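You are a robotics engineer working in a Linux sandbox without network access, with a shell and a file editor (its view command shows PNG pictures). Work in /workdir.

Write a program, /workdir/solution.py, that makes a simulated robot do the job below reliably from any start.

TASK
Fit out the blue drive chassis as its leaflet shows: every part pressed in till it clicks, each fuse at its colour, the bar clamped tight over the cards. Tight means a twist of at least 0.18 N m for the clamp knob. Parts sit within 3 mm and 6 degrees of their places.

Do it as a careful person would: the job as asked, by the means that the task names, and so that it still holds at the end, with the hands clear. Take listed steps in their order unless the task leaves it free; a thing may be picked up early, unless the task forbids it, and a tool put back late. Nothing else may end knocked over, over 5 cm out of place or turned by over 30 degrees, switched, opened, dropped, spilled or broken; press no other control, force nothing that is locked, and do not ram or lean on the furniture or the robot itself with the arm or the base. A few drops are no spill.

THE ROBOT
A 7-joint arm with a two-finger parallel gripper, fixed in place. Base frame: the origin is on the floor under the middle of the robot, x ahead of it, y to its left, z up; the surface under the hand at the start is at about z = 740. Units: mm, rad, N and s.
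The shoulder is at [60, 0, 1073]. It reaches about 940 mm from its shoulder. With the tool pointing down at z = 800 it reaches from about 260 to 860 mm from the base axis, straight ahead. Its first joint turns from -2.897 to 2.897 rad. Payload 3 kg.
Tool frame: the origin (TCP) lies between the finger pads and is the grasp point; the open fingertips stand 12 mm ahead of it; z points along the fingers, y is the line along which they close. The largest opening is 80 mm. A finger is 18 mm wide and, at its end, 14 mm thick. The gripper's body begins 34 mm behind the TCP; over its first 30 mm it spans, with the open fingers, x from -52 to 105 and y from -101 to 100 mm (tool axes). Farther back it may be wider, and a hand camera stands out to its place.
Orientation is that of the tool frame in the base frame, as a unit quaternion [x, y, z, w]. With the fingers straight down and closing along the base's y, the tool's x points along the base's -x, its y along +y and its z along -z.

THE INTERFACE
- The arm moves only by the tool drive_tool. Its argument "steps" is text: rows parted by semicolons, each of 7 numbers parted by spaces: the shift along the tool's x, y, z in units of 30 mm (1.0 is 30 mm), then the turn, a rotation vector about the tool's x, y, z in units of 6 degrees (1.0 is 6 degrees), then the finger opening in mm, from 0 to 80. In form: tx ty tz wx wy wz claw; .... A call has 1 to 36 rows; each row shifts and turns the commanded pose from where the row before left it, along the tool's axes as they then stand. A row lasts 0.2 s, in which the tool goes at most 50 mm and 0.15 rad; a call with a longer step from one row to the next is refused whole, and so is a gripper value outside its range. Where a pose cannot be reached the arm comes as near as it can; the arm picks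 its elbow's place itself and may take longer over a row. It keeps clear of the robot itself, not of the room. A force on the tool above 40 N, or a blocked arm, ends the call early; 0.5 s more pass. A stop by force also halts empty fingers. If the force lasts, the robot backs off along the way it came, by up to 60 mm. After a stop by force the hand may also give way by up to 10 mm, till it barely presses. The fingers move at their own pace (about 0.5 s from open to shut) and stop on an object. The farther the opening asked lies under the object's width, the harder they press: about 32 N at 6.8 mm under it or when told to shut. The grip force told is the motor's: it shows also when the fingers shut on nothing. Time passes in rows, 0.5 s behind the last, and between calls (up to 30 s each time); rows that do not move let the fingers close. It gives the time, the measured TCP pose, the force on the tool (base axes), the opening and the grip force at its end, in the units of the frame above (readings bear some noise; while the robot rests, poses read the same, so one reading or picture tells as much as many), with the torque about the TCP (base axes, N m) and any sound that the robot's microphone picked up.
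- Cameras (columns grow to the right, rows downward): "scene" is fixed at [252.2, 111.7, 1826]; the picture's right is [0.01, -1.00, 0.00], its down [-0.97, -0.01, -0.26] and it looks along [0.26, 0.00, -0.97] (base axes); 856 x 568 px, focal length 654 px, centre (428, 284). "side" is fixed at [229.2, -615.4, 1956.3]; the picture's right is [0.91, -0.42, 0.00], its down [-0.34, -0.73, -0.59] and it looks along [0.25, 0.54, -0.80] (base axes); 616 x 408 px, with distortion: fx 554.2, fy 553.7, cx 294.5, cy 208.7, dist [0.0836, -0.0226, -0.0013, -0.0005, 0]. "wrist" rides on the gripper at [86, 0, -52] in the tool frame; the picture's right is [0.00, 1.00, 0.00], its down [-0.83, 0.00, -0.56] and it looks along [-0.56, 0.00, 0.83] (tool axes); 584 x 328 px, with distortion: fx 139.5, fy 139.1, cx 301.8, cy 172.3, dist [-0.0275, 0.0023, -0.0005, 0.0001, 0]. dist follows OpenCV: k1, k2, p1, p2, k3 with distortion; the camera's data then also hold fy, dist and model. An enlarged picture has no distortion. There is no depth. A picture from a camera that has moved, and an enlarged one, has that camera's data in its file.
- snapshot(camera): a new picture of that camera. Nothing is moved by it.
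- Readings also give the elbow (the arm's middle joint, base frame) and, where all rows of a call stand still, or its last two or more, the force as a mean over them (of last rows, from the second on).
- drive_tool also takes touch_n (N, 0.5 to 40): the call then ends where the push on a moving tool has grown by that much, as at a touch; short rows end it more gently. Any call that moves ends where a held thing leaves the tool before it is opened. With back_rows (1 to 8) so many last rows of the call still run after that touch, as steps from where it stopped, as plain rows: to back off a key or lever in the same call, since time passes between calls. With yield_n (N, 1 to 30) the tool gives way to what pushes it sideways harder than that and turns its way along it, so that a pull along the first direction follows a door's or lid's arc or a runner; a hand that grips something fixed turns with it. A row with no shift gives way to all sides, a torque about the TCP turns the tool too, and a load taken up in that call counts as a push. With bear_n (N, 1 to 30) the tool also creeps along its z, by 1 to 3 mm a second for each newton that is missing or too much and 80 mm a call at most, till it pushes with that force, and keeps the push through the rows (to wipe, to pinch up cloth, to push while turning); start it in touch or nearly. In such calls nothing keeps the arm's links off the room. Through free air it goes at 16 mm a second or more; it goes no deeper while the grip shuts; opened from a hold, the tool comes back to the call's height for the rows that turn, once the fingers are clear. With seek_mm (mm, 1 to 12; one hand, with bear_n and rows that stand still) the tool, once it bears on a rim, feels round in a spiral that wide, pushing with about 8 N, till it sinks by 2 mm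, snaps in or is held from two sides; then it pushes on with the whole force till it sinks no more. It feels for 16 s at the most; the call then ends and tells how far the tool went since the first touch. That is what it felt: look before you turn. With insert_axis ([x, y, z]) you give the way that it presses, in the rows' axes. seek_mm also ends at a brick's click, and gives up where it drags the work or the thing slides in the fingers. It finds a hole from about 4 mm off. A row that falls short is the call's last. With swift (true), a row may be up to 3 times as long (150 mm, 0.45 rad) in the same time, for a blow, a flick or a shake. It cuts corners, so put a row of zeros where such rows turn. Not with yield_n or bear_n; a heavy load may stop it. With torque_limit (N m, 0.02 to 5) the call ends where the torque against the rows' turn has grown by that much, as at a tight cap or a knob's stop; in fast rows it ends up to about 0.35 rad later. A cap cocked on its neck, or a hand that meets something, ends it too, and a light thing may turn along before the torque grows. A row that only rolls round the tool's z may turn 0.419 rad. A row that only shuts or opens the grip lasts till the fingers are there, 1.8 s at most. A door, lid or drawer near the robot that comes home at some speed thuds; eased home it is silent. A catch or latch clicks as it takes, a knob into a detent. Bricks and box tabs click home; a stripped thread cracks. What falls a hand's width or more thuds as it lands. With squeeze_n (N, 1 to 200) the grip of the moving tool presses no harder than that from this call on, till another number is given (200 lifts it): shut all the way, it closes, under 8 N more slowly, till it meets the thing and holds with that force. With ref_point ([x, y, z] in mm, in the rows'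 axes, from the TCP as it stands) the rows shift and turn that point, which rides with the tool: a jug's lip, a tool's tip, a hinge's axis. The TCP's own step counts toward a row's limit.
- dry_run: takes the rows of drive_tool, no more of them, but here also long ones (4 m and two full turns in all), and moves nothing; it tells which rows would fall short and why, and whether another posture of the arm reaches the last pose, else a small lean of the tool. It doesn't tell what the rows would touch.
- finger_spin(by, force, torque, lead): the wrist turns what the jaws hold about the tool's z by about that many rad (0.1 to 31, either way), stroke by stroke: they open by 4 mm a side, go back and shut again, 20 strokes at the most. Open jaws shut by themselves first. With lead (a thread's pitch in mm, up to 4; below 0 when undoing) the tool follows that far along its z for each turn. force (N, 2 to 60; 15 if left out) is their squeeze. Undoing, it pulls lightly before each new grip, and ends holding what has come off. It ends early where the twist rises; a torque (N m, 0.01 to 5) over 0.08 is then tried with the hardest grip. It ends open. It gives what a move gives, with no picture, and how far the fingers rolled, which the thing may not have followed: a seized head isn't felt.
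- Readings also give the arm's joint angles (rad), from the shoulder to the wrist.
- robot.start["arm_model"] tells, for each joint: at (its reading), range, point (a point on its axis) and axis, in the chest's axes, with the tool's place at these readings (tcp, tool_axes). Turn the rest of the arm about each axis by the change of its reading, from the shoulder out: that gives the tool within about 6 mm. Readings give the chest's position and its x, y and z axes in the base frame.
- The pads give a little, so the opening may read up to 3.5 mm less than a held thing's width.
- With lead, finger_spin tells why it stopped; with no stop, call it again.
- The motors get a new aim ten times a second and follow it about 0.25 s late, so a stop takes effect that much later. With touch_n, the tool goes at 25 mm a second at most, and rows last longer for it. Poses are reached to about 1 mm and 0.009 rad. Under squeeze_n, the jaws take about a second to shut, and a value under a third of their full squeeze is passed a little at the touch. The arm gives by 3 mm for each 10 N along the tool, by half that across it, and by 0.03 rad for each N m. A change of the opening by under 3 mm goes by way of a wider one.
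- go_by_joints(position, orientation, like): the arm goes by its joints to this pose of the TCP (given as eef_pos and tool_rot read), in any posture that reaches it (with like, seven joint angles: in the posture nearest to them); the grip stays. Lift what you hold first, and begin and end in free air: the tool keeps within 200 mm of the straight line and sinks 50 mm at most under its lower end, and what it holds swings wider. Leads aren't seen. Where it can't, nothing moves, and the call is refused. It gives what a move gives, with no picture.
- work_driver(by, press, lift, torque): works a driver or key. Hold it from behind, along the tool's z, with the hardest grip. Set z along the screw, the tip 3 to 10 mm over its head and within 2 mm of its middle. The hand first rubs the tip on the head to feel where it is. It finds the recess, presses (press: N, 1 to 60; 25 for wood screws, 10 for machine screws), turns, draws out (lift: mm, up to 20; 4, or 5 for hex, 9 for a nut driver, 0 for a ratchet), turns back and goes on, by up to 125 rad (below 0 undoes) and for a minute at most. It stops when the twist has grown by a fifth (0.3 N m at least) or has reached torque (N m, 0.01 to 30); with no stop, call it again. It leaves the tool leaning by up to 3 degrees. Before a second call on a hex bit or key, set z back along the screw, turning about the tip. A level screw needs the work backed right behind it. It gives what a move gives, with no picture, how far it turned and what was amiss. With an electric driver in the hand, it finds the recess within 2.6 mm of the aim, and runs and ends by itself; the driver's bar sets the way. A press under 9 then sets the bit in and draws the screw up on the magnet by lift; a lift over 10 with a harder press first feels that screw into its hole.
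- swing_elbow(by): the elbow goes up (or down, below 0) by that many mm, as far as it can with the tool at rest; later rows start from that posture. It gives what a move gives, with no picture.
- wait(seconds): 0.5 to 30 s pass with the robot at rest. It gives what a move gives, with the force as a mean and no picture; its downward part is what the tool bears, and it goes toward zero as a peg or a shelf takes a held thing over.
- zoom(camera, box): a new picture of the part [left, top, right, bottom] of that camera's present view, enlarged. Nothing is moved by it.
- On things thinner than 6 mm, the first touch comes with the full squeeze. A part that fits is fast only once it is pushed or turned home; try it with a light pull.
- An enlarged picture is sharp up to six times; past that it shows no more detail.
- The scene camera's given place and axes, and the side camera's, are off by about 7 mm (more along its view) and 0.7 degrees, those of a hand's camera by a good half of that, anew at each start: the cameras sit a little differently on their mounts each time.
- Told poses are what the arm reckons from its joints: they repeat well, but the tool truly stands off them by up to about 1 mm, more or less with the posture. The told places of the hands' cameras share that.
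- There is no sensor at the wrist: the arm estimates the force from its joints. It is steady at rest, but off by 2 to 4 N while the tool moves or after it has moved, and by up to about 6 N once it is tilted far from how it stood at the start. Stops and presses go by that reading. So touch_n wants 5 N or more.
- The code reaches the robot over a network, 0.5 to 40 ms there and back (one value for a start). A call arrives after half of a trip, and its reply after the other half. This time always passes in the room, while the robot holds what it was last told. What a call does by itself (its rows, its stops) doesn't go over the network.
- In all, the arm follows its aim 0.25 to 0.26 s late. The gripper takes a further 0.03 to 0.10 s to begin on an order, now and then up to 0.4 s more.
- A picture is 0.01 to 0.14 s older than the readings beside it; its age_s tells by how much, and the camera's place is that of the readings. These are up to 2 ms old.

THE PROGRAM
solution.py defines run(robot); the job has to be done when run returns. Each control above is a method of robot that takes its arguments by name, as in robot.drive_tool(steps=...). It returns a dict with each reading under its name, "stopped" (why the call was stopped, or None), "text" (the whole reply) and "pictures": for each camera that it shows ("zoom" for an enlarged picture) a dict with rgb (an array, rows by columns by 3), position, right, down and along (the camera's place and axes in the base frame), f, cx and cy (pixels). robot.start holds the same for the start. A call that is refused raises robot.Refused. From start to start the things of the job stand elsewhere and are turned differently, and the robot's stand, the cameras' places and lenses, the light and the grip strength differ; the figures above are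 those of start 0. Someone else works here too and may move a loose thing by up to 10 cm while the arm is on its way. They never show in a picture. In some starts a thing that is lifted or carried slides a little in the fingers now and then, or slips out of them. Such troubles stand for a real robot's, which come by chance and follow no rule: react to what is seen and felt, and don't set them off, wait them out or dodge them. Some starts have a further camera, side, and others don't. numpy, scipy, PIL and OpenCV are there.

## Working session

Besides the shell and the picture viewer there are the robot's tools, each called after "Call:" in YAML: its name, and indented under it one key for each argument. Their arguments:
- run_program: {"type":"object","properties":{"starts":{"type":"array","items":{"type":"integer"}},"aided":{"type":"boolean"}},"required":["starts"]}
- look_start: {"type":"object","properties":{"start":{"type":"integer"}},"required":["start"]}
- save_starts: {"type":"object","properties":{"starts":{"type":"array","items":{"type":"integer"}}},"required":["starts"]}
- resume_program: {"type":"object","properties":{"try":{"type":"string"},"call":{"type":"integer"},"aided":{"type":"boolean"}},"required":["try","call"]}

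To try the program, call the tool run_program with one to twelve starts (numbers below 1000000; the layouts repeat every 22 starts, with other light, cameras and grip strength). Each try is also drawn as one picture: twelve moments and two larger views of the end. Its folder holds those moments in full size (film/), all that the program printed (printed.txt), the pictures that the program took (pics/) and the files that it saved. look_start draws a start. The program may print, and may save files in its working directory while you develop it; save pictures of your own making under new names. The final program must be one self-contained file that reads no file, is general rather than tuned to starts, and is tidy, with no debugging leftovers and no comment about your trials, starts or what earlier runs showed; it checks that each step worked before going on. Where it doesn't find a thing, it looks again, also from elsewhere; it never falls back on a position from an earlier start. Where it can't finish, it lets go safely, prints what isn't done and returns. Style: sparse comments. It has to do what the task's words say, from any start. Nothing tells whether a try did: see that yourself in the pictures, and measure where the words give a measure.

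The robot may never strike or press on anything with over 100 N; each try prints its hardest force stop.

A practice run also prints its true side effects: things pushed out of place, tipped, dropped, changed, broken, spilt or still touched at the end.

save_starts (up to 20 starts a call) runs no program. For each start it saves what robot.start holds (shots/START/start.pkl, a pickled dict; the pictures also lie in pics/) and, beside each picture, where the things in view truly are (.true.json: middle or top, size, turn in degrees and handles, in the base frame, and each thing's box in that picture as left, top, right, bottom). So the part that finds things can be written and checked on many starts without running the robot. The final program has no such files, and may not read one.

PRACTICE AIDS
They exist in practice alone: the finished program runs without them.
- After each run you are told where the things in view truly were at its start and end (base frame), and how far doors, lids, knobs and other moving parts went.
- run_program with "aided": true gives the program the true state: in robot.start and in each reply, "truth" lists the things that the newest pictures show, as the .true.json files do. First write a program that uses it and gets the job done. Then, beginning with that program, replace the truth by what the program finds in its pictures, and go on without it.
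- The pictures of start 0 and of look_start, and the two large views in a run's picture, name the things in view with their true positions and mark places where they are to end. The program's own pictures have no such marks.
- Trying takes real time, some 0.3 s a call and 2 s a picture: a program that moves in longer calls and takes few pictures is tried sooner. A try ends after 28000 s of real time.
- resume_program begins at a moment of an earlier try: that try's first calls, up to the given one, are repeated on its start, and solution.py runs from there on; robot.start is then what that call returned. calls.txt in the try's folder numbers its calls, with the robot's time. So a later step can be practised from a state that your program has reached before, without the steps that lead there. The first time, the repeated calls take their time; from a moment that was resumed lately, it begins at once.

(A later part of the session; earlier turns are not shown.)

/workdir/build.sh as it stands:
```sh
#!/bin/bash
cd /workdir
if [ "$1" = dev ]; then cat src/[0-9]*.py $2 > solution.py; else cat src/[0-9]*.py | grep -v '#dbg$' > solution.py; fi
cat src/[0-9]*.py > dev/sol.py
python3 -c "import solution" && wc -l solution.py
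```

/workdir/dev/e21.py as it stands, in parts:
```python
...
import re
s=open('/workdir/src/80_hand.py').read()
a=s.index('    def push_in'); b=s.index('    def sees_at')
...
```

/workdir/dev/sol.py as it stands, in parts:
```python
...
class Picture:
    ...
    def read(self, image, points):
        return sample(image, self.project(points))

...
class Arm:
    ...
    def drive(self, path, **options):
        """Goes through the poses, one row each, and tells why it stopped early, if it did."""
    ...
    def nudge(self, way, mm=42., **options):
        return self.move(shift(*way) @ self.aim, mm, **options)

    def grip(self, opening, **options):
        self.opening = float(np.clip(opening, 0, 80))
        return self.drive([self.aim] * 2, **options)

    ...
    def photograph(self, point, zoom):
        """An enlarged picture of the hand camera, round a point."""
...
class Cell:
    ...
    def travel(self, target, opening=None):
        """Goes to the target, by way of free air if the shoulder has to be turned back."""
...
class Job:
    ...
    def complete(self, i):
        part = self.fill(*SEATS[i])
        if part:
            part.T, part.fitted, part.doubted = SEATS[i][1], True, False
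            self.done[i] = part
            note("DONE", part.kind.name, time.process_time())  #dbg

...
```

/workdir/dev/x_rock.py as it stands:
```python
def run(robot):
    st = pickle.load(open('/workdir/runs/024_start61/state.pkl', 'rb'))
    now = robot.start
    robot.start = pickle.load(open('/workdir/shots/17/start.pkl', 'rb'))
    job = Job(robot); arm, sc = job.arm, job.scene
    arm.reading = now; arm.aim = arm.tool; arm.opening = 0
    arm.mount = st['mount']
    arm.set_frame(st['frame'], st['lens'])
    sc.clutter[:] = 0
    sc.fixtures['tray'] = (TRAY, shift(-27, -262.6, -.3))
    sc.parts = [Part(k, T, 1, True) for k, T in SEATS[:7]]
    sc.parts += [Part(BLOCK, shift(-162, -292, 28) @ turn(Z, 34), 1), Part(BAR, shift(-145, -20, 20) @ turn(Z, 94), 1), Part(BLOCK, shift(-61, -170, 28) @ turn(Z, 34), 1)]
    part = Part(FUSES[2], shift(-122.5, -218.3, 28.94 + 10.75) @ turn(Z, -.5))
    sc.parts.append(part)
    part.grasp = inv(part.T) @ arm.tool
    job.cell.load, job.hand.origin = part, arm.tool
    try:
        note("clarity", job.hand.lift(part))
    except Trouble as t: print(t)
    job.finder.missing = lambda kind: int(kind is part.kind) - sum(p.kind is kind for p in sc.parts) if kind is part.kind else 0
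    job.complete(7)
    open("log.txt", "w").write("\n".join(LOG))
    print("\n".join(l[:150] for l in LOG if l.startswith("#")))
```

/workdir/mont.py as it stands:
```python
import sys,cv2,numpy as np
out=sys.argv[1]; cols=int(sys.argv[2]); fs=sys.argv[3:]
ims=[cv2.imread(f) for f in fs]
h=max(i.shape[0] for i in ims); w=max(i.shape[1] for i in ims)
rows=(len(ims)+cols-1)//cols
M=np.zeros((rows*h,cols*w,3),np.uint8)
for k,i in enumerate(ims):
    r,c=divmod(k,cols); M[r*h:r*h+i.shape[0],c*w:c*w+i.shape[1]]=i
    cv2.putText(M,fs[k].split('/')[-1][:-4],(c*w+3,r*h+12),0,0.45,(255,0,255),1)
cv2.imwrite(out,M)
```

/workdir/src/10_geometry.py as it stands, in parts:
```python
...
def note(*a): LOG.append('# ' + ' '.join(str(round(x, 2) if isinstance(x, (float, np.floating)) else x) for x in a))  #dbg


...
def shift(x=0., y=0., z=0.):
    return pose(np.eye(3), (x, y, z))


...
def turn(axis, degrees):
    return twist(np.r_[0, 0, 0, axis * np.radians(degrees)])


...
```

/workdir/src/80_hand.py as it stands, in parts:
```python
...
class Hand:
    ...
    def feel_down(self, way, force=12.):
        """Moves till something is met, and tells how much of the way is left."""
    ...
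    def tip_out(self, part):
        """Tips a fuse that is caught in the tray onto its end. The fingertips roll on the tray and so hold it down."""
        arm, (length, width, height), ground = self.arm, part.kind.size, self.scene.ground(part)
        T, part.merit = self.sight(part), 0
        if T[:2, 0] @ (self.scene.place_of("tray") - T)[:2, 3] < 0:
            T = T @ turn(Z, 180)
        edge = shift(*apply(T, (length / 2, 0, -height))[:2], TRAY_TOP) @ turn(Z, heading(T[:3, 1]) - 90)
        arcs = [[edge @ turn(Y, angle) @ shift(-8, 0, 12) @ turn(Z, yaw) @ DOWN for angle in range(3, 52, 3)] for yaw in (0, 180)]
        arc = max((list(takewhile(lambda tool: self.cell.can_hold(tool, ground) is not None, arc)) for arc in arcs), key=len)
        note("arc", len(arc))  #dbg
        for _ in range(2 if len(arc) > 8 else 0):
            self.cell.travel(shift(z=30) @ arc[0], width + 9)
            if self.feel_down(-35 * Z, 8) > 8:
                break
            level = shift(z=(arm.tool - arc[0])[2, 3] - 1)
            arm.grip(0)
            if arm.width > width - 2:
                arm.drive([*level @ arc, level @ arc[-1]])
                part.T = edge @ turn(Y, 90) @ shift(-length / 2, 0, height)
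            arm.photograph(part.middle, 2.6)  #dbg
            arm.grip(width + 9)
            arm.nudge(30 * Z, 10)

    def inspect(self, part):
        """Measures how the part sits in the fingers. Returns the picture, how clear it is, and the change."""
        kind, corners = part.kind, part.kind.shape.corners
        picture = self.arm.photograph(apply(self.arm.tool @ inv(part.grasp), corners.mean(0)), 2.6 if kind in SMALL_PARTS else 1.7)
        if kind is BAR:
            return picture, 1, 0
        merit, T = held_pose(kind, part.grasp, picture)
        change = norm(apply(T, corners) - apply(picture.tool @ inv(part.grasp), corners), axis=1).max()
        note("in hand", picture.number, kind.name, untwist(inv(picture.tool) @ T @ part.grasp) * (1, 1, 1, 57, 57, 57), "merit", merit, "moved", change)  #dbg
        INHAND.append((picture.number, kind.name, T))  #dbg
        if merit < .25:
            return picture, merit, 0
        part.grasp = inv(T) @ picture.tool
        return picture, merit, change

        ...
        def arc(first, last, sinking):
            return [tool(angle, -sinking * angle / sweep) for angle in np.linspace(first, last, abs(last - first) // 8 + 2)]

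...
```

```bash
cd /workdir && tail -26 runs/032_start61/calls.txt | cut -c1-220; sed -n 14,32p runs/030_start61/printed.txt | cut -c1-150;  tail -38 runs/030_start61/calls.txt | cut -c1-200
```

```text
359 512.0 s drive_tool
360 513.1 s drive_tool
361 514.5 s drive_tool
362 515.4 s drive_tool
363 515.4 s zoom
364 518.0 s drive_tool
365 518.9 s drive_tool
366 520.4 s drive_tool
367 520.4 s zoom
368 521.4 s drive_tool
369 523.1 s drive_tool
370 525.3 s drive_tool
371 526.0 s drive_tool
372 527.0 s drive_tool
373 528.1 s drive_tool
374 532.0 s drive_tool
375 532.0 s zoom
376 533.5 s drive_tool
377 534.8 s drive_tool
378 537.8 s drive_tool
379 540.2 s drive_tool
380 540.9 s drive_tool
381 544.8 s drive_tool
382 544.8 s zoom
383 546.3 s drive_tool
384 547.6 s drive_tool
527.5 [-115.02 -218.31   28.45] tilt [-0.09  2.78] yaw -1.0 err [ 0.76 -0.22  2.27] F [-0.7, 0.7, 3.8] Tz -0.12 w 18.3 0.2 q [-0.1
528.6 [-115.72 -218.71   29.35] tilt [-0.09  2.89] yaw -0.8 err [-0.7 -0.4  0.9] F [0.3, -0.7, -0.6] Tz -0.11 w 8.6 37.9 q [-0.119
532.8 [-104.23 -218.01   31.47] tilt [ 0.86 50.48] yaw -0.5 err [-0.46  0.3   0.92] F [-1.7, 1.5, -0.8] Tz 0.06 w 8.6 38.1 q [-0.0
533.9 [-104.13 -218.01   31.47] tilt [ 0.74 50.99] yaw -0.6 err [-0.36  0.3   0.92] F [0.0, 1.4, 0.1] Tz 0.01 w 17.6 0.0 q [-0.079
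535.2 [-104.47 -218.42   61.47] tilt [ 0.74 50.99] yaw -0.6 err [-0.7  -0.1   0.92] F [0.5, 0.9, -0.9] Tz 0.0 w 17.6 0.2 q [-0.073
538.3 [-116.47 -218.21   62.05] tilt [0.37 3.12] yaw -0.8 err [-0.68 -0.08  0.7 ] F [0.0, 0.9, 0.9] Tz -0.15 w 17.6 0.1 q [-0.115,
540.4 [-116.32 -218.8    28.55] tilt [0.26 3.01] yaw -0.8 err [-0.29 -0.65  1.95] F [0.3, 0.1, 1.2] Tz 0.08 w 17.6 0.0 q [-0.126, 
541.5 [-116.42 -218.9    28.45] tilt [0.25 2.89] yaw -0.7 err [-0.39 -0.75  1.85] F [-8.9, 0.9, 25.9] Tz 0.04 w 8.6 38.2 q [-0.127
545.6 [-104.93 -218.21   31.77] tilt [ 0.73 50.73] yaw -1.1 err [-1.16  0.1   3.08] F [-4.1, 0.9, 8.9] Tz 0.0 w 8.6 38.1 q [-0.079
547.5 [-105.03 -218.31   31.87] tilt [ 0.9  50.32] yaw -1.2 err [-1.26 -0.    3.18] F [-0.2, 0.5, -0.8] Tz 0.04 w 17.6 0.1 q [-0.0
548.9 [-104.77 -218.32   59.87] tilt [ 0.74 50.94] yaw -0.6 err [-1.   -0.    1.18] F [0.7, 2.0, -0.1] Tz -0.02 w 17.6 0.0 q [-0.0
552.0 [-116.77 -218.01   62.65] tilt [0.02 2.89] yaw -0.7 err [-0.98  0.12  1.3 ] F [0.6, 0.5, -0.5] Tz -0.19 w 17.6 0.0 q [-0.112
554.1 [-116.52 -218.5    28.65] tilt [0.02 2.78] yaw -0.7 err [-0.39 -0.42  1.84] F [-0.8, 0.8, 1.1] Tz -0.15 w 17.6 0.0 q [-0.124
555.2 [-116.22 -218.8    28.85] tilt [-0.09  2.66] yaw -1.0 err [-0.09 -0.72  2.04] F [-0.6, 0.3, 5.6] Tz -0.19 w 8.2 38.3 q [-0.1
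559.3 [-105.43 -218.71   34.47] tilt [ 0.96 50.32] yaw -1.1 err [-1.66 -0.4   5.57] F [-6.7, 2.6, 14.6] Tz -0.15 w 8.2 38.6 q [-0.
560.8 [-105.63 -218.81   34.47] tilt [ 1.01 50.06] yaw -1.2 err [-1.86 -0.5   5.57] F [0.7, -0.3, 0.5] Tz -0.11 w 18.3 0.1 q [-0.0
562.1 [-105.07 -218.42   60.17] tilt [ 0.5  50.94] yaw -0.8 err [-1.3  -0.1   1.27] F [0.1, 1.9, -0.9] Tz 0.1 w 18.3 0.0 q [-0.073
564.5 [ -20.49 -219.39  208.  ] tilt [0.12 0.03] yaw 0.1 err [-1.45 -0.48  1.58] F [0.0, 1.2, -0.3] Tz -0.09 w 80.0 0.1 q [-0.087,
566.3 [-133.78 -281.2   170.12] tilt [0.12 0.03] yaw 0.1 err [-0.04 -0.15  0.06] F [0.5, 1.4, -0.4] Tz -0.16 w 80.0 0.1 q [-0.178,
360 513.1 s drive_tool
361 514.5 s drive_tool
362 515.4 s drive_tool
363 515.4 s zoom
364 518.0 s drive_tool
365 518.9 s drive_tool
366 520.4 s drive_tool
367 520.5 s zoom
368 521.4 s drive_tool
369 523.0 s drive_tool
370 525.5 s drive_tool
371 526.4 s drive_tool
372 527.5 s drive_tool
373 528.6 s drive_tool
374 532.8 s drive_tool
375 532.8 s zoom
376 533.9 s drive_tool
377 535.2 s drive_tool
378 538.3 s drive_tool
379 540.4 s drive_tool
380 541.5 s drive_tool
381 545.6 s drive_tool
382 545.6 s zoom
383 547.5 s drive_tool
384 548.9 s drive_tool
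385 552.0 s drive_tool
386 554.1 s drive_tool
387 555.2 s drive_tool
388 559.3 s drive_tool
389 559.3 s zoom
390 560.8 s drive_tool
391 562.1 s drive_tool
392 564.5 s drive_tool
393 564.5 s zoom
394 566.3 s drive_tool
395 566.3 s zoom
396 568.2 s drive_tool
397 568.2 s zoom
```

```bash
cd /workdir && python3 - <<'E'
s=open('dev/x_rock.py').read()
s=s.replace('''    job.complete(7)
''','''    try:
        job.complete(7)
    except Trouble as t: print(t)
''')
s=s.replace('if l.startswith("#")))','if l.startswith("#"))[:1500])')
open('dev/x_rock.py','w').write(s)
E
./build.sh dev dev/x_rock.py
```

```text
2547 solution.py
```

Call:
resume_program:
  try: "024_start61"
  call: 360

```text
start 61: the program ran to its end; ended at 550 s after 26 calls; force stops 6, the hardest at 40 N; side effects: none; picture: runs/033_start61/film.png
truly, at the start (base frame, mm): retaining bar middle [564.0, 55.0, 756.0], turned -86.0 degrees; main card middle [623.0, 345.0, 788.0], turned -88.0 degrees; axis card middle [620.0, 402.0, 788.0], turned -88.0 degrees; axis card middle [625.0, 282.0, 788.0], turned -88.0 degrees; axis card middle [622.0, 372.0, 788.0], turned -88.0 degrees; axis card middle [624.0, 312.0, 788.0], turned -88.0 degrees; yellow fuse middle [610.0, -190.0, 763.0], turned -90.0 degrees; green fuse middle [553.0, -317.0, 744.0], turned -155.0 degrees; orange fuse middle [586.0, -145.0, 764.0], turned 90.0 degrees; relay middle [426.0, -217.0, 758.0], turned -103.0 degrees; relay middle [843.0, -228.0, 754.0], turned -94.0 degrees; terminal block middle [648.0, -95.0, 754.0], turned -56.0 degrees; terminal block middle [807.0, -92.0, 754.0], turned -163.0 degrees; terminal block middle [547.0, -217.0, 754.0], turned 124.0 degrees; terminal block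 middle [479.0, 67.0, 754.0], turned -136.0 degrees; clamp knob middle [747.0, 300.0, 748.0], turned 79.0 degrees
truly, at the end (base frame, mm): retaining bar middle [564.0, 55.0, 756.0], turned -86.0 degrees; main card middle [750.0, 139.0, 798.0], turned -90.0 degrees; axis card middle [751.0, 41.0, 797.0], turned -90.0 degrees; axis card middle [750.0, 73.0, 797.0], turned -90.0 degrees; axis card middle [750.0, 8.0, 798.0], turned -90.0 degrees; axis card middle [750.0, 105.0, 798.0], turned -90.0 degrees; yellow fuse middle [653.0, 200.0, 770.0], turned 90.0 degrees; green fuse middle [653.0, 173.0, 770.0], turned 90.0 degrees; orange fuse middle [597.0, -143.0, 771.0], turned 89.0 degrees; relay middle [426.0, -217.0, 758.0], turned -103.0 degrees; relay middle [843.0, -228.0, 754.0], turned -94.0 degrees; terminal block middle [648.0, -95.0, 754.0], turned -56.0 degrees; terminal block middle [807.0, -92.0, 754.0], turned -163.0 degrees; terminal block middle [547.0, -217.0, 754.0], turned 124.0 degrees; terminal block middle [479.0, 67.0, 754.0], turned -136.0 degrees; clamp knob middle [747.0, 300.0, 748.0], turned 79.0 degrees
the orange fuse did not come free
the arm keeps meeting something that it has not seen
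# in hand 0 orange fuse [ 0.01 -0.07 -0.03 -0.14 -0.72  0.  ] merit 0.74 moved 0.38
# tray 0.69 0.2
# sight 1 orange fuse [-0.42  0.03 -0.01  0.28  0.24 -0.29] 83 0.92
# arc 16
```

```bash
cd /workdir && sed 's/q \[[^]]*\]//' runs/033_start61/log.txt | cut -c1-330 | head -60
```

```text
514.5 [-122.77 -217.9    58.04] tilt [ 0.32 -4.9 ] yaw -0.5 err [-0.53  0.7  -0.5 ] F [-0.8, 2.1, -4.5] Tz -0.23 w 8.2 38.2  
515.4 [-122.47 -217.9    58.24] tilt [ 0.21 -5.24] yaw -0.4 err [-0.23  0.7  -0.3 ] F [0.2, 0.7, -4.1] Tz -0.25 w 8.2 38.0  
# in hand 0 orange fuse [ 0.01 -0.07 -0.03 -0.14 -0.72  0.  ] merit 0.74 moved 0.38
# tray 0.69 0.2
518.0 [-122.43 -218.2    37.24] tilt [-0.25 -5.7 ] yaw -0.5 err [-0.2  0.4  0.7] F [-0.3, 2.3, -1.0] Tz -0.18 w 8.2 37.9  
518.9 [-122.43 -218.5    36.14] tilt [ 0.21 -5.13] yaw -0.4 err [-0.2  0.1 -0.4] F [-0.3, 1.7, 0.5] Tz -0.13 w 11.3 0.0  
520.4 [-122.07 -218.8    61.64] tilt [ 0.21 -5.13] yaw -0.4 err [ 0.16 -0.09 -0.35] F [-1.4, 1.2, -1.4] Tz -0.19 w 11.3 0.0  
# sight 1 orange fuse [-0.42  0.03 -0.01  0.28  0.24 -0.29] 83 0.92
# arc 16
521.4 [-122.4  -218.4    79.24] tilt [ 0.21 -5.13] yaw -0.4 err [-0.16  0.31 -0.66] F [-0.1, 0.3, 0.5] Tz -0.21 w 11.3 0.0  
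523.1 [-116.17 -218.51   60.05] tilt [-0.07  3.01] yaw -1.4 err [-0.4  -0.46  0.15] F [-0.8, 1.1, 0.4] Tz -0.15 w 18.3 0.1  
525.4 [-116.42 -218.     28.65] tilt [-0.07  3.01] yaw -1.4 err [-0.51  0.2   3.7 ] F [-1.0, 1.0, 3.8] Tz -0.02 w 18.3 0.0  stops so far: 1, the hardest at 40 N stopped in row 8: the force on the tool passed its limit at 40 N (the readings are from after the stop); the commanded pose is now the measured one
526.3 [-114.02 -218.61   28.96] tilt [0.04 3.01] yaw -1.4 err [ 1.89 -0.4   4.  ] F [0.4, 1.8, 0.3] Tz -0.09 w 18.3 0.1  stops so far: 2, the hardest at 40 N stopped in row 1: the force on the tool passed its limit at 40 N (the readings are from after the stop); the commanded pose is now the measured one
527.1 [-114.02 -218.71   29.16] tilt [-0.07  3.01] yaw -1.4 err [ 1.89 -0.5   4.2 ] F [-0.2, 0.8, -0.1] Tz -0.21 w 18.3 0.0  stops so far: 3, the hardest at 40 N stopped in row 1: the force on the tool passed its limit at 40 N (the readings are from after the stop); the commanded pose is now the measured one
528.2 [-113.92 -218.71   28.96] tilt [0.04 3.01] yaw -1.2 err [ 0.1 -0.  -0.2] F [-0.1, 0.5, -0.7] Tz -0.06 w 8.6 38.0  stops so far: 3, the hardest at 40 N
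532.1 [-106.42 -217.91   31.07] tilt [ 0.79 47.81] yaw -0.4 err [-1.58  0.31  1.34] F [-0.8, 1.6, 5.2] Tz 0.09 w 8.6 38.4  stops so far: 3, the hardest at 40 N
534.1 [-106.83 -218.01   31.27] tilt [ 0.85 47.71] yaw -0.3 err [-1.98  0.21  1.54] F [-0.1, 1.8, -0.7] Tz 0.03 w 17.6 0.1  stops so far: 3, the hardest at 40 N
535.4 [-105.47 -218.21   59.27] tilt [ 0.93 47.55] yaw -1.0 err [-0.62  0.01 -0.46] F [-1.5, 2.1, -1.6] Tz 0.01 w 17.6 0.0  stops so far: 3, the hardest at 40 N
538.4 [-116.67 -217.81   59.45] tilt [0.26 2.89] yaw -0.8 err [-0.9   0.24 -0.45] F [0.1, 1.1, 0.8] Tz -0.09 w 17.6 0.1  stops so far: 3, the hardest at 40 N
540.7 [-116.32 -217.9    28.55] tilt [0.14 2.89] yaw -0.8 err [-0.24  0.06  3.81] F [1.3, 1.1, 0.3] Tz 0.03 w 17.6 0.0  stops so far: 4, the hardest at 40 N stopped in row 8: the force on the tool passed its limit at 40 N (the readings are from after the stop); the commanded pose is now the measured one
541.9 [-117.42 -218.1    28.65] tilt [-0.09  2.78] yaw -1.0 err [-1.34 -0.14  3.91] F [-0.4, 2.2, 0.0] Tz -0.07 w 17.6 0.0  stops so far: 4, the hardest at 40 N stopped in row 1: the force on the tool changed by as much as was asked; the commanded pose now lies on the row's line, as far along as the tool got
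542.7 [-116.02 -218.1    28.75] tilt [0.03 2.78] yaw -0.8 err [ 0.06 -0.14  4.01] F [-0.7, 0.5, 0.1] Tz -0.17 w 17.6 0.0  stops so far: 5, the hardest at 40 N stopped in row 1: the force on the tool passed its limit at 40 N (the readings are from after the stop); the commanded pose is now the measured one
543.5 [-116.52 -217.6    28.65] tilt [0.14 2.78] yaw -0.7 err [-0.5  0.5 -0.1] F [-2.4, 3.1, 1.3] Tz -0.11 w 8.6 37.8  stops so far: 6, the hardest at 40 N stopped in row 1: the force on the tool passed its limit at 40 N (the readings are from after the stop); the commanded pose is now the measured one
547.4 [-105.13 -219.11   31.27] tilt [ 1.03 47.7 ] yaw -1.3 err [-0.28 -0.89  1.94] F [-3.3, 2.1, 5.2] Tz 0.0 w 8.6 38.0  stops so far: 6, the hardest at 40 N
549.0 [-105.23 -219.21   31.37] tilt [ 1.03 47.55] yaw -1.3 err [-0.38 -0.99  2.04] F [0.1, 1.2, 0.4] Tz -0.01 w 17.6 0.1  stops so far: 6, the hardest at 40 N
550.3 [-104.87 -218.42   59.57] tilt [ 0.92 48.06] yaw -1.3 err [-0.03 -0.19  0.24] F [-0.1, 0.8, -0.4] Tz -0.03 w 17.6 0.0  stops so far: 6, the hardest at 40 N
```

```bash
cd /workdir && python3 mont.py pics/a.png 3 $(ls runs/033_start61/pics/*.png | sed -n '2,4p') $(ls runs/032_start61/pics/*.png | sed -n '2,4p')
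```

```text
(no output)
```

View /workdir/pics/a.png

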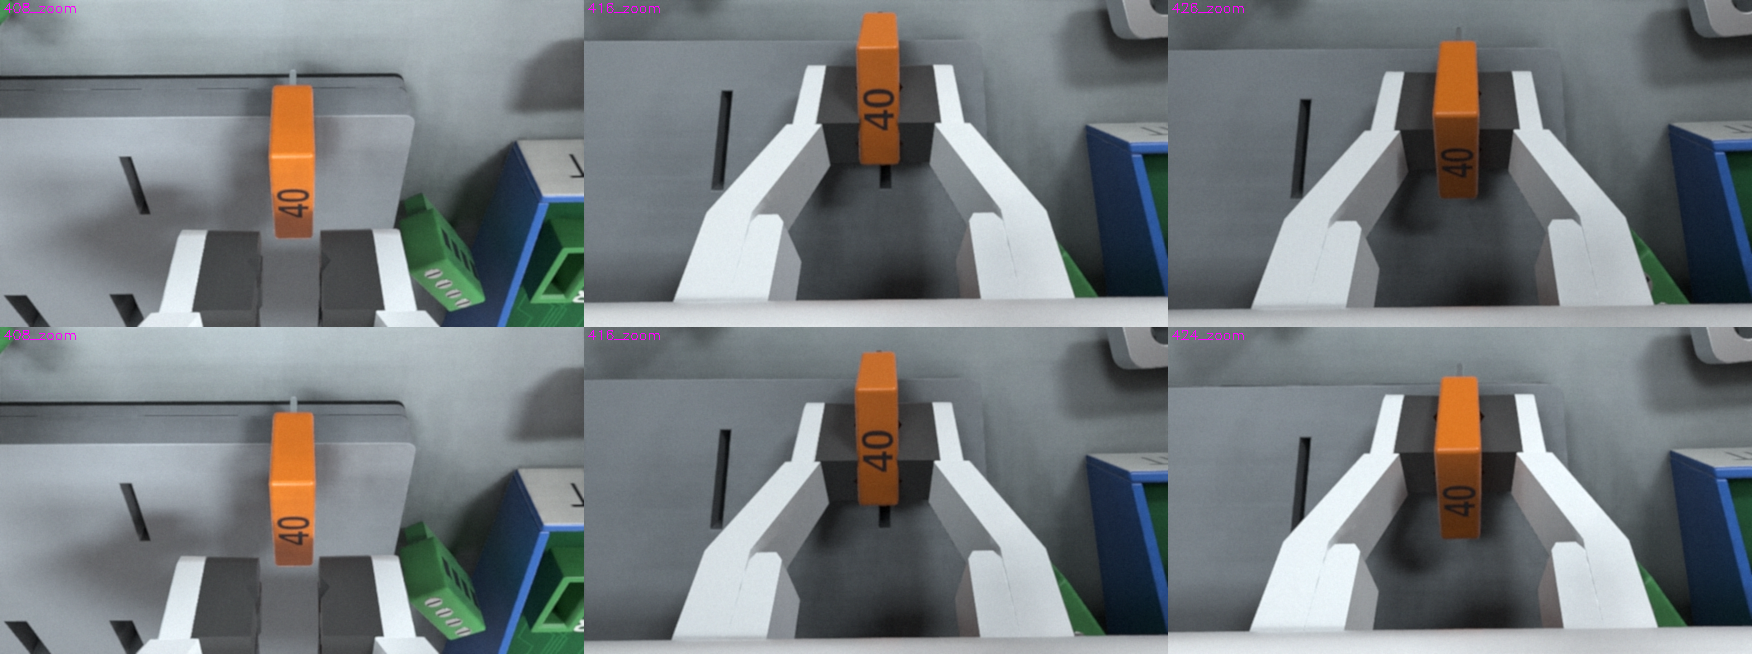

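```bash
cd /workdir && python3 - <<'E'
p='src/80_hand.py'
s=open(p).read()
a=s.index('        note("arc", len(arc))'); b=s.index('    def inspect(self, part):')
s=s[:a]+'''        for _ in range(3 if len(arc) > 8 else 0):
            self.cell.travel(shift(z=30.5) @ arc[0], width + 9)
            if self.feel_down(-30 * Z) > 3:
                break
            arm.grip(0)
            if arm.width > width - 2:
                arm.drive([shift(z=-min(.4 * i, 2)) @ tool for i, tool in enumerate([*arc, arc[-1]])])
                part.T = edge @ turn(Y, 80) @ shift(-length / 2, 0, height)
            arm.photograph(part.middle, 2.6)  #dbg
            arm.nudge(1.5 * Z)
            arm.grip(width + 9)
            arm.nudge(30 * Z, 10)

'''+s[b:]
open(p,'w').write(s)
E
./build.sh dev dev/x_rock.py
```

```text
2546 solution.py
```

Call:
resume_program:
  try: "024_start61"
  call: 360

```text
start 61: the program ran to its end; ended at 674 s after 114 calls; force stops 0; side effects: none; picture: runs/034_start61/film.png
truly, at the start (base frame, mm): retaining bar middle [564.0, 55.0, 756.0], turned -86.0 degrees; main card middle [623.0, 345.0, 788.0], turned -88.0 degrees; axis card middle [620.0, 402.0, 788.0], turned -88.0 degrees; axis card middle [625.0, 282.0, 788.0], turned -88.0 degrees; axis card middle [622.0, 372.0, 788.0], turned -88.0 degrees; axis card middle [624.0, 312.0, 788.0], turned -88.0 degrees; yellow fuse middle [610.0, -190.0, 763.0], turned -90.0 degrees; green fuse middle [553.0, -317.0, 744.0], turned -155.0 degrees; orange fuse middle [586.0, -145.0, 764.0], turned 90.0 degrees; relay middle [426.0, -217.0, 758.0], turned -103.0 degrees; relay middle [843.0, -228.0, 754.0], turned -94.0 degrees; terminal block middle [648.0, -95.0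, 754.0], turned -56.0 degrees; terminal block middle [807.0, -92.0, 754.0], turned -163.0 degrees; terminal block middle [547.0, -217.0, 754.0], turned 124.0 degrees; terminal block middle [479.0, 67.0, 754.0], turned -136.0 degrees; clamp knob middle [747.0, 300.0, 748.0], turned 79.0 degrees
truly, at the end (base frame, mm): retaining bar middle [565.0, 56.0, 756.0], turned -86.0 degrees; main card middle [750.0, 139.0, 798.0], turned -90.0 degrees; axis card middle [751.0, 41.0, 797.0], turned -90.0 degrees; axis card middle [750.0, 73.0, 797.0], turned -90.0 degrees; axis card middle [750.0, 8.0, 798.0], turned -90.0 degrees; axis card middle [750.0, 105.0, 798.0], turned -90.0 degrees; yellow fuse middle [653.0, 200.0, 770.0], turned 90.0 degrees; green fuse middle [653.0, 173.0, 770.0], turned 90.0 degrees; orange fuse middle [660.0, 67.0, 804.0], turned 10.0 degrees; relay middle [426.0, -217.0, 758.0], turned -103.0 degrees; relay middle [843.0, -228.0, 754.0], turned -94.0 degrees; terminal block middle [647.0, -94.0, 754.0], turned -57.0 degrees; terminal block middle [818.0, -92.0, 746.0], turned 179.0 degrees; terminal block middle [547.0, -217.0, 754.0], turned 124.0 degrees; terminal block middle [479.0, 67.0, 754.0], turned -136.0 degrees; clamp knob middle [747.0, 300.0, 748.0], turned 79.0 degrees
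the orange fuse did not come free
At 584 s the orange fuse slipped out of the fingers.
# in hand 0 orange fuse [ 0.01 -0.07 -0.04 -0.13 -0.77  0.  ] merit 0.74 moved 0.41
# tray 0.68 0.2
# sight 1 orange fuse [ 0.18  0.04  0.03  0.28  0.3  -0.31] 83 0.94
# examine [ -99.33 -218.7    33.55] [('orange fuse', np.float64(0.76), np.float64(0.19))] [5, 7, 6]
# found orange fuse [ -94.   -218.75   35.42] up [0.77 0.01 0.64] yaw 178.23 merit 0.76
# plan orange fuse [ -94.   -218.75   35.42] cost 1.79 home True tilt 44.93 opening 20.9 [ 0.61  0.   -3.78]
# sight 8 orange fuse [-0.18  0.38  0.33 -0.15 -0.12  0.34] 87 0.82
# in hand 9 orange fuse [-0.09  0.07 -0.4  -0.    0.86  0.02] merit 0.5 moved 0.67
# tray 0.23 0.06
# deliver -0.33 True [-56.5  71.   45.4] 0.0 5.82
# TROUBLE the orange fuse slipped out of the fingers
# confirm orange fuse [-60.76  41.73  44.81] -0.21
# examine [-60.76  41.73  44.81] [('orange fuse', np.float64(-0.21), np.float64(0.26))] [10, 12, 11]
# spots orange [[-46, -12, 56], [-28, 72, 18], [-49, 6, 58], [-46, -30, 45], [-4, -48, 23]]
# examine [-45.76 -12.27  56.3 ] [('orange fuse', np.float64(0.08), np.float64(0.19))] [10, 12, 11]
# examine [-27.76  71.73  17.74] [('orange fuse', np.float64(0.0), np.float64(0.11))] [10, 11, 12]
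# examine [-48.76   5.73  57.99] [('orange fuse', np.float64(0.03), np.float64(0.18))] [10, 12, 11]
# examine [-45.76 -30.27  45.23] [('orange fuse', np.float64(0.22), np.float64(0.33))] [10, 12, 11]
# examine [-34.76 -23.82  48.6 ] [('orange fuse', np.float64(-0.08), np.float64(0.26)), ('orange fuse', np.float64(0.12),
```

```bash
cd /workdir && sed 's/q \[[^]]*\]//' runs/034_start61/log.txt | cut -c1-200 | head -150
```

```text
514.5 [-122.77 -217.9    58.04] tilt [ 0.32 -4.9 ] yaw -0.5 err [-0.53  0.7  -0.5 ] F [-0.8, 2.1, -4.5] Tz -0.23 w 8.2 38.2  
515.4 [-122.47 -217.9    58.24] tilt [ 0.21 -5.24] yaw -0.4 err [-0.23  0.7  -0.3 ] F [0.2, 0.7, -4.1] Tz -0.25 w 8.2 38.0  
# in hand 0 orange fuse [ 0.01 -0.07 -0.04 -0.13 -0.77  0.  ] merit 0.74 moved 0.41
# tray 0.68 0.2
518.0 [-122.03 -218.6    37.24] tilt [-0.25 -5.7 ] yaw -0.5 err [ 0.2 -0.   0.7] F [-0.3, 2.2, -0.5] Tz -0.15 w 8.2 37.9  
518.9 [-122.03 -218.9    36.04] tilt [ 0.21 -5.13] yaw -0.4 err [ 0.2 -0.3 -0.5] F [-0.3, 2.3, 0.5] Tz -0.14 w 11.3 0.0  
520.4 [-121.67 -218.6    61.74] tilt [ 0.21 -5.13] yaw -0.4 err [ 0.56  0.11 -0.38] F [-1.1, 1.0, -0.9] Tz -0.14 w 11.3 0.0  
# sight 1 orange fuse [ 0.18  0.04  0.03  0.28  0.3  -0.31] 83 0.94
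521.3 [-122.3  -218.4    79.74] tilt [ 0.21 -5.13] yaw -0.4 err [-0.06  0.31 -0.66] F [-0.4, 0.8, 0.2] Tz -0.2 w 11.3 0.0  
523.0 [-115.07 -218.81   60.05] tilt [-0.08  3.01] yaw -1.1 err [-0.29 -0.36 -0.35] F [-1.1, 1.4, 0.5] Tz -0.19 w 18.3 0.1  
525.0 [-114.82 -218.11   30.26] tilt [-0.08  3.01] yaw -1.1 err [ 0.06  0.47 -0.03] F [0.5, 2.0, -0.7] Tz 0.08 w 18.3 0.0  
526.0 [-114.82 -218.31   30.26] tilt [-0.08  3.01] yaw -1.0 err [ 0.06  0.27 -0.03] F [0.5, 1.2, 0.6] Tz 0.1 w 8.6 37.6  
530.0 [-104.93 -218.51   31.07] tilt [ 0.82 47.55] yaw -0.8 err [-1.07  0.11  1.6 ] F [-2.7, 1.8, 3.1] Tz 0.14 w 8.6 38.2  
530.7 [-104.83 -218.51   31.27] tilt [ 0.83 47.71] yaw -0.8 err [-0.97  0.11  0.3 ] F [-0.8, 1.9, 2.0] Tz 0.13 w 8.6 38.1  
531.8 [-104.73 -218.91   30.67] tilt [ 1.15 47.7 ] yaw -1.3 err [-0.87 -0.29 -0.3 ] F [0.3, 1.6, -0.4] Tz 0.08 w 17.6 0.0  
533.1 [-104.47 -218.62   60.87] tilt [ 1.27 47.7 ] yaw -1.3 err [-0.62  0.01 -0.1 ] F [0.4, 0.9, 0.2] Tz -0.05 w 17.6 0.1  
536.0 [-115.47 -218.61   60.35] tilt [-0.19  2.67] yaw -1.3 err [-0.69 -0.16 -0.05] F [-0.8, 2.3, -0.5] Tz -0.08 w 17.6 0.2  
537.9 [-115.22 -218.21   29.85] tilt [-0.19  2.78] yaw -1.3 err [-0.2   0.3  -0.53] F [-0.4, 1.9, 1.0] Tz -0.11 w 17.6 0.1  
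539.0 [-115.22 -218.11   29.95] tilt [-0.08  2.78] yaw -1.1 err [-0.2   0.4  -0.43] F [0.2, 1.2, 0.4] Tz 0.02 w 8.6 37.7  
543.0 [-104.83 -218.91   31.37] tilt [ 0.81 47.45] yaw -1.0 err [-0.97 -0.29  1.9 ] F [-2.6, 1.6, 6.8] Tz 0.05 w 8.6 37.6  
543.7 [-104.73 -218.91   31.57] tilt [ 0.81 47.55] yaw -1.0 err [-0.87 -0.29  0.6 ] F [-1.4, 2.0, 4.3] Tz 0.05 w 8.6 38.2  
545.2 [-104.83 -219.01   31.57] tilt [ 0.76 47.45] yaw -0.9 err [-0.97 -0.39  0.6 ] F [0.0, 0.1, 0.6] Tz -0.03 w 17.6 0.1  
546.5 [-104.97 -219.02   60.67] tilt [ 0.82 47.96] yaw -1.0 err [-1.12 -0.39 -0.3 ] F [1.0, 1.5, -0.8] Tz 0.02 w 17.6 0.1  
549.4 [-115.87 -218.11   60.05] tilt [0.03 2.89] yaw -1.1 err [-1.09  0.34 -0.35] F [-1.0, 1.5, -0.3] Tz -0.15 w 17.6 0.0  
551.3 [-115.62 -218.31   30.15] tilt [0.03 3.01] yaw -1.1 err [-0.46  0.02 -0.13] F [0.2, 1.5, 0.2] Tz -0.02 w 17.6 0.1  
552.4 [-115.62 -218.41   30.25] tilt [0.03 2.89] yaw -1.1 err [-0.46 -0.08 -0.03] F [-0.1, 0.5, 2.1] Tz -0.05 w 8.6 38.9  
556.3 [-106.13 -219.31   34.67] tilt [ 0.96 47.44] yaw -1.4 err [-2.28 -0.68  5.19] F [-8.1, 3.1, 16.3] Tz 0.07 w 8.6 37.9  
557.1 [-105.93 -219.31   34.77] tilt [ 0.97 47.55] yaw -1.4 err [-2.08 -0.68  3.79] F [-6.6, 3.7, 11.4] Tz 0.12 w 8.6 37.9  
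558.6 [-106.03 -219.41   34.77] tilt [ 0.8  47.55] yaw -1.3 err [-2.18 -0.78  3.79] F [0.3, 0.9, -0.7] Tz 0.08 w 18.3 0.0  
559.9 [-105.07 -218.32   60.97] tilt [ 0.86 48.06] yaw -1.4 err [-1.22  0.31 -0.  ] F [0.1, 0.8, -0.7] Tz 0.0 w 18.3 0.0  
562.2 [  -5.99 -219.7   210.22] tilt [-0.23 -0.2 ] yaw -0.2 err [-0.65 -0.1  -0.09] F [-0.1, 2.0, -0.6] Tz -0.07 w 80.0 0.1  
564.0 [-121.09 -281.31  173.54] tilt [-0.11 -0.09] yaw -0.2 err [-1.04  0.43 -0.42] F [0.1, 1.4, 0.0] Tz -0.1 w 80.0 0.1  
566.0 [ -86.49 -155.54  173.6 ] tilt [0.03 0.02] yaw -30.3 err [ 0.16 -0.22 -0.36] F [-0.6, 1.1, -0.6] Tz -0.18 w 80.0 0.0  
# examine [ -99.33 -218.7    33.55] [('orange fuse', np.float64(0.76), np.float64(0.19))] [5, 7, 6]
# found orange fuse [ -94.   -218.75   35.42] up [0.77 0.01 0.64] yaw 178.23 merit 0.76
# plan orange fuse [ -94.   -218.75   35.42] cost 1.79 home True tilt 44.93 opening 20.9 [ 0.61  0.   -3.78]
573.8 [ -89.51 -218.33   85.59] tilt [ 0.84 44.93] yaw -1.8 err [-0.45  0.18  0.11] F [1.5, 0.4, -0.3] Tz -0.13 w 21.1 0.1  
# sight 8 orange fuse [-0.18  0.38  0.33 -0.15 -0.12  0.34] 87 0.82
574.5 [ -88.89 -218.83   72.09] tilt [ 0.89 44.93] yaw -1.9 err [-0.19  0.05  0.52] F [0.7, 0.1, 0.3] Tz -0.02 w 21.1 0.1  
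575.2 [ -88.99 -218.73   71.09] tilt [ 0.78 44.94] yaw -1.0 err [-0.41  0.18 -0.16] F [-0.3, 0.3, 0.0] Tz 0.03 w 21.1 0.1  
577.2 [ -88.84 -218.93   40.89] tilt [ 0.95 45.08] yaw -1.2 err [-0.26  0.28  0.75] F [1.8, 2.5, -1.2] Tz 0.19 w 21.1 0.0  
578.3 [ -88.84 -219.03   40.89] tilt [ 0.83 45.08] yaw -1.2 err [-0.26  0.18  0.75] F [0.2, 2.0, -0.8] Tz 0.17 w 8.2 38.0  
579.6 [ -88.97 -218.83   61.99] tilt [ 0.95 45.08] yaw -1.2 err [-0.39  0.38 -0.15] F [0.6, 2.0, -2.6] Tz -0.1 w 8.2 37.8  
580.5 [ -89.27 -218.83   61.99] tilt [ 0.95 45.08] yaw -1.2 err [-0.69  0.38 -0.15] F [-0.6, 2.1, -2.5] Tz -0.15 w 8.2 38.1  
# in hand 9 orange fuse [-0.09  0.07 -0.4  -0.    0.86  0.02] merit 0.5 moved 0.67
# tray 0.23 0.06
# deliver -0.33 True [-56.5  71.   45.4] 0.0 5.82
584.4 [-61.1   41.65  84.75] tilt [0.12 0.49] yaw -1.1 err [ -3.51 -29.28  21.37] F [-1.3, 6.2, 0.5] Tz -0.16 w 0.0 29.4  stopped in row 10: the held thing left the tool; the commanded pose is now the
# TROUBLE the orange fuse slipped out of the fingers
586.2 [ 35.59  34.16 220.8 ] tilt [-0.11  0.49] yaw -0.4 err [ 2.36 -6.66 -0.77] F [0.3, 1.7, -0.7] Tz -0.11 w 80.0 0.0  
587.3 [ 32.79  41.47 221.49] tilt [ 0.   -0.32] yaw 0.1 err [-0.44  0.64 -0.08] F [-0.8, 0.8, -1.0] Tz -0.28 w 80.0 0.1  
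589.1 [-82.   103.36 184.92] tilt [ 0.   -0.43] yaw 0.2 err [-0.53  0.4  -0.29] F [0.3, 1.3, 0.5] Tz -0.31 w 80.0 0.0  
591.0 [-46.7  -23.57 184.87] tilt [-0.08 -0.23] yaw 30.1 err [ 0.48 -0.35 -0.35] F [-0.9, 1.7, -0.6] Tz -0.29 w 80.0 0.0  
# confirm orange fuse [-60.76  41.73  44.81] -0.21
# examine [-60.76  41.73  44.81] [('orange fuse', np.float64(-0.21), np.float64(0.26))] [10, 12, 11]
594.0 [ 25.43  85.07 286.68] tilt [-0.08 -0.23] yaw 30.1 err [ 0.01  0.67 -0.03] F [-0.2, 0.7, 1.5] Tz -0.3 w 80.0 0.0  
596.0 [-77.41 -74.15 232.92] tilt [-0.08 -0.23] yaw 30.1 err [-0.52  0.54 -0.05] F [-0.1, 1.3, -0.1] Tz -0.37 w 80.0 0.2  
598.2 [-133.15  133.1   232.35] tilt [ 0.  -0.2] yaw 0.1 err [-0.21  0.42 -0.63] F [-0.8, 1.3, -0.3] Tz -0.18 w 80.0 0.0  
601.0 [-17.54 149.81 233.02] tilt [-0.35 -0.01] yaw -60.0 err [0.55 0.09 0.05] F [-0.1, 1.3, 0.2] Tz -0.33 w 80.0 0.1  
# spots orange [[-46, -12, 56], [-28, 72, 18], [-49, 6, 58], [-46, -30, 45], [-4, -48, 23]]
# examine [-45.76 -12.27  56.3 ] [('orange fuse', np.float64(0.08), np.float64(0.19))] [10, 12, 11]
# examine [-27.76  71.73  17.74] [('orange fuse', np.float64(0.0), np.float64(0.11))] [10, 11, 12]
# examine [-48.76   5.73  57.99] [('orange fuse', np.float64(0.03), np.float64(0.18))] [10, 12, 11]
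# examine [-45.76 -30.27  45.23] [('orange fuse', np.float64(0.22), np.float64(0.33))] [10, 12, 11]
610.4 [ 58.27   0.45 214.23] tilt [-0.14  0.62] yaw 60.2 err [ 0.27 -0.87  0.67] F [-1.1, 1.3, -0.4] Tz -0.27 w 80.0 0.1  
612.4 [-34.43 -96.08 166.98] tilt [ 7.22 -0.19] yaw 89.6 err [-0.58 -0.01  0.12] F [-1.3, 2.1, 0.0] Tz -0.18 w 80.0 0.0  
613.2 [-34.23 -96.28 167.18] tilt [ 7.22 -0.2 ] yaw 89.6 err [-0.17 -0.2   0.28] F [0.9, 1.9, -0.4] Tz -0.18 w 80.0 0.1  out of reach, approached as far as the arm can: row 1
# examine [-34.76 -23.82  48.6 ] [('orange fuse', np.float64(-0.08), np.float64(0.26)), ('orange fuse', np.float64(0.12), 0)] [17, 10, 12, 18, 11]
# examine [ -3.76 -48.27  22.76] [('orange fuse', np.float64(0.03), np.float64(0.5))] [17, 18, 11]
# examine [-56.5   71.    34.65] [('orange fuse', np.float64(-0.12), np.float64(0.27))] [10, 11, 12]
621.3 [-140.67  309.4   335.55] tilt [-0.11 -0.2 ] yaw -0.2 err [ 0.42  0.3  -1.14] F [0.4, 0.7, -0.1] Tz -0.25 w 80.0 0.0  
622.1 [-140.67  309.5   335.55] tilt [-0.11 -0.2 ] yaw -0.2 err [ 0.27  0.29 -0.74] F [0.7, 1.0, -0.4] Tz -0.26 w 80.0 0.1  out of reach, approached as far as the arm can: row 1
624.3 [-140.94   89.3   336.93] tilt [-0.11 -0.2 ] yaw -0.2 err [0.14 0.2  0.24] F [-0.4, 1.3, 0.2] Tz -0.28 w 80.0 0.0  
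626.4 [-141.72 -131.2   336.92] tilt [-0.11 -0.2 ] yaw -0.2 err [-0.63 -0.3   0.23] F [-0.3, 1.6, -0.3] Tz -0.27 w 80.0 0.1  
628.5 [-141.59 -350.5   337.91] tilt [-0.11 -0.2 ] yaw -0.2 err [-0.5   0.4   1.22] F [-0.8, 2.0, 0.9] Tz -0.25 w 80.0 0.0  
630.5 [  38.68 -390.54  338.18] tilt [-0.11 -0.2 ] yaw -0.2 err [-0.24  0.36  1.49] F [0.3, 1.5, -0.4] Tz -0.19 w 80.0 0.0  
631.8 [  77.83 -360.97  318.94] tilt [-0.11 -0.2 ] yaw -0.2 err [ 0.19 -0.07  0.75] F [-1.9, 1.7, 0.3] Tz -0.14 w 80.0 0.0  
633.4 [  82.01 -255.28  318.55] tilt [-0.11 -0.2 ] yaw -0.2 err [-0.56 -0.04  0.36] F [0.1, 0.8, -0.4] Tz -0.06 w 80.0 0.0  
635.1 [  19.01 -361.23  267.25] tilt [13.41  7.34] yaw 4.5 err [-0.05 -0.19  0.21] F [0.5, 0.6, -0.1] Tz -0.25 w 80.0 0.1  
638.7 [ 39.13 179.46 336.01] tilt [-0.11 -0.2 ] yaw 0.2 err [ 0.22  0.36 -0.68] F [-0.3, 1.5, -0.5] Tz -0.25 w 80.0 0.0  
640.4 [-47.07 274.62 316.88] tilt [-0.11 -0.2 ] yaw 0.1 err [ 0.36 -0.14 -1.3 ] F [-0.5, 0.7, -0.4] Tz -0.12 w 80.0 0.1  
642.0 [ 58.21 248.74 317.74] tilt [-0.11 -0.2 ] yaw 0.1 err [ 0.58 -0.36 -0.45] F [-0.6, 0.5, 0.4] Tz -0.11 w 80.0 0.0  
# spots orange [[3, -463, 20], [6, -508, 19], [6, -490, 20], [-51, -37, 22], [-51, 89, 22], [-48, 62, 25]]
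647.4 [  54.79 -388.55  197.7 ] tilt [-0.41 -0.06] yaw 60.1 err [ 0.48 -0.36  1.26] F [-0.3, 2.4, 0.9] Tz -0.15 w 80.0 0.1  
649.1 [ -14.14 -495.39  161.39] tilt [-0.41 -0.06] yaw 60.1 err [0.76 0.41 1.31] F [-0.3, 1.6, -0.9] Tz -0.16 w 80.0 0.1  
651.7 [ -17.76 -402.09  159.79] tilt [-0.34 -0.09] yaw -0.2 err [-0.05 -0.32 -0.3 ] F [0.3, 1.7, -0.6] Tz -0.25 w 80.0 0.0  
# examine [   3.   -463.     19.67] [('orange fuse', np.float64(-0.0), np.float64(0.31))] [30, 32, 31]
656.8 [  33.17 -432.33  186.47] tilt [-0.25 -0.07] yaw 119.7 err [-0.49 -0.04  1.21] F [-0.4, 1.0, 0.6] Tz -0.23 w 80.0 0.2  
# examine [   6.  -508.    19.4] [('orange fuse', np.float64(0.01), np.float64(0.52))] [33, 31, 32]
# examine [   6.   -490.     19.69] [('orange fuse', np.float64(-0.05), np.float64(0.42))] [30, 33, 31]
661.4 [-86.07  39.36 197.31] tilt [-0.25 -0.07] yaw 119.7 err [ 0.52  0.65 -1.61] F [-0.4, 2.2, 0.4] Tz -0.19 w 80.0 0.0  
662.2 [-85.97  39.16 197.31] tilt [-0.25 -0.07] yaw 119.7 err [ 0.44  0.22 -1.04] F [-0.3, 1.9, 0.4] Tz -0.17 w 80.0 0.1  out of reach, approached as far as the arm can: row 1
664.0 [-93.32 -85.23 162.4 ] tilt [-0.05 -0.18] yaw 119.7 err [ 0.36  0.33 -0.17] F [0.1, 1.6, -0.9] Tz -0.18 w 80.0 0.1  
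664.8 [-93.32 -85.03 162.4 ] tilt [-0.05 -0.18] yaw 119.7 err [ 0.23  0.41 -0.11] F [-0.1, 2.1, -0.9] Tz -0.15 w 80.0 0.1  out of reach, approached as far as the arm can: row 1
666.4 [ 14.03 -22.51 162.16] tilt [-0.05 -0.18] yaw 119.9 err [ 0.09  0.91 -0.41] F [0.0, 0.3, -0.1] Tz -0.18 w 80.0 0.1  
667.5 [ 14.43 -22.72 162.56] tilt [-0.05 -0.18] yaw 119.9 err [0.46 0.39 0.14] F [0.4, 2.3, -0.1] Tz -0.21 w 80.0 0.1  out of reach, approached as far as the arm can: row 1
# examine [-51.   -37.    22.16] [('orange fuse', np.float64(0.16), np.float64(0.64))] [34, 35, 36]
670.9 [-85.67 164.96 197.92] tilt [-0.15 -0.13] yaw 119.7 err [ 0.92  0.25 -0.71] F [-1.3, 1.3, -0.4] Tz -0.29 w 80.0 0.0  
672.7 [-93.72  40.87 162.2 ] tilt [-0.05 -0.18] yaw 119.9 err [-0.04  0.43 -0.07] F [0.8, 1.2, -0.6] Tz -0.26 w 80.0 0.0  
674.3 [ 13.73 102.49 161.57] tilt [-0.25 -0.07] yaw 119.8 err [-0.21 -0.09 -0.71] F [-0.3, 1.5, -0.8] Tz 0.0 w 80.0 0.0  
# examine [-51.    89.    21.86] [('orange fuse', np.float64(-0.15), np.float64(0.23))] [37, 38, 39]
# examine [-48.    62.    25.08] [('orange fuse', np.float64(0.13), np.float64(0.27))] [37, 38, 39]
```

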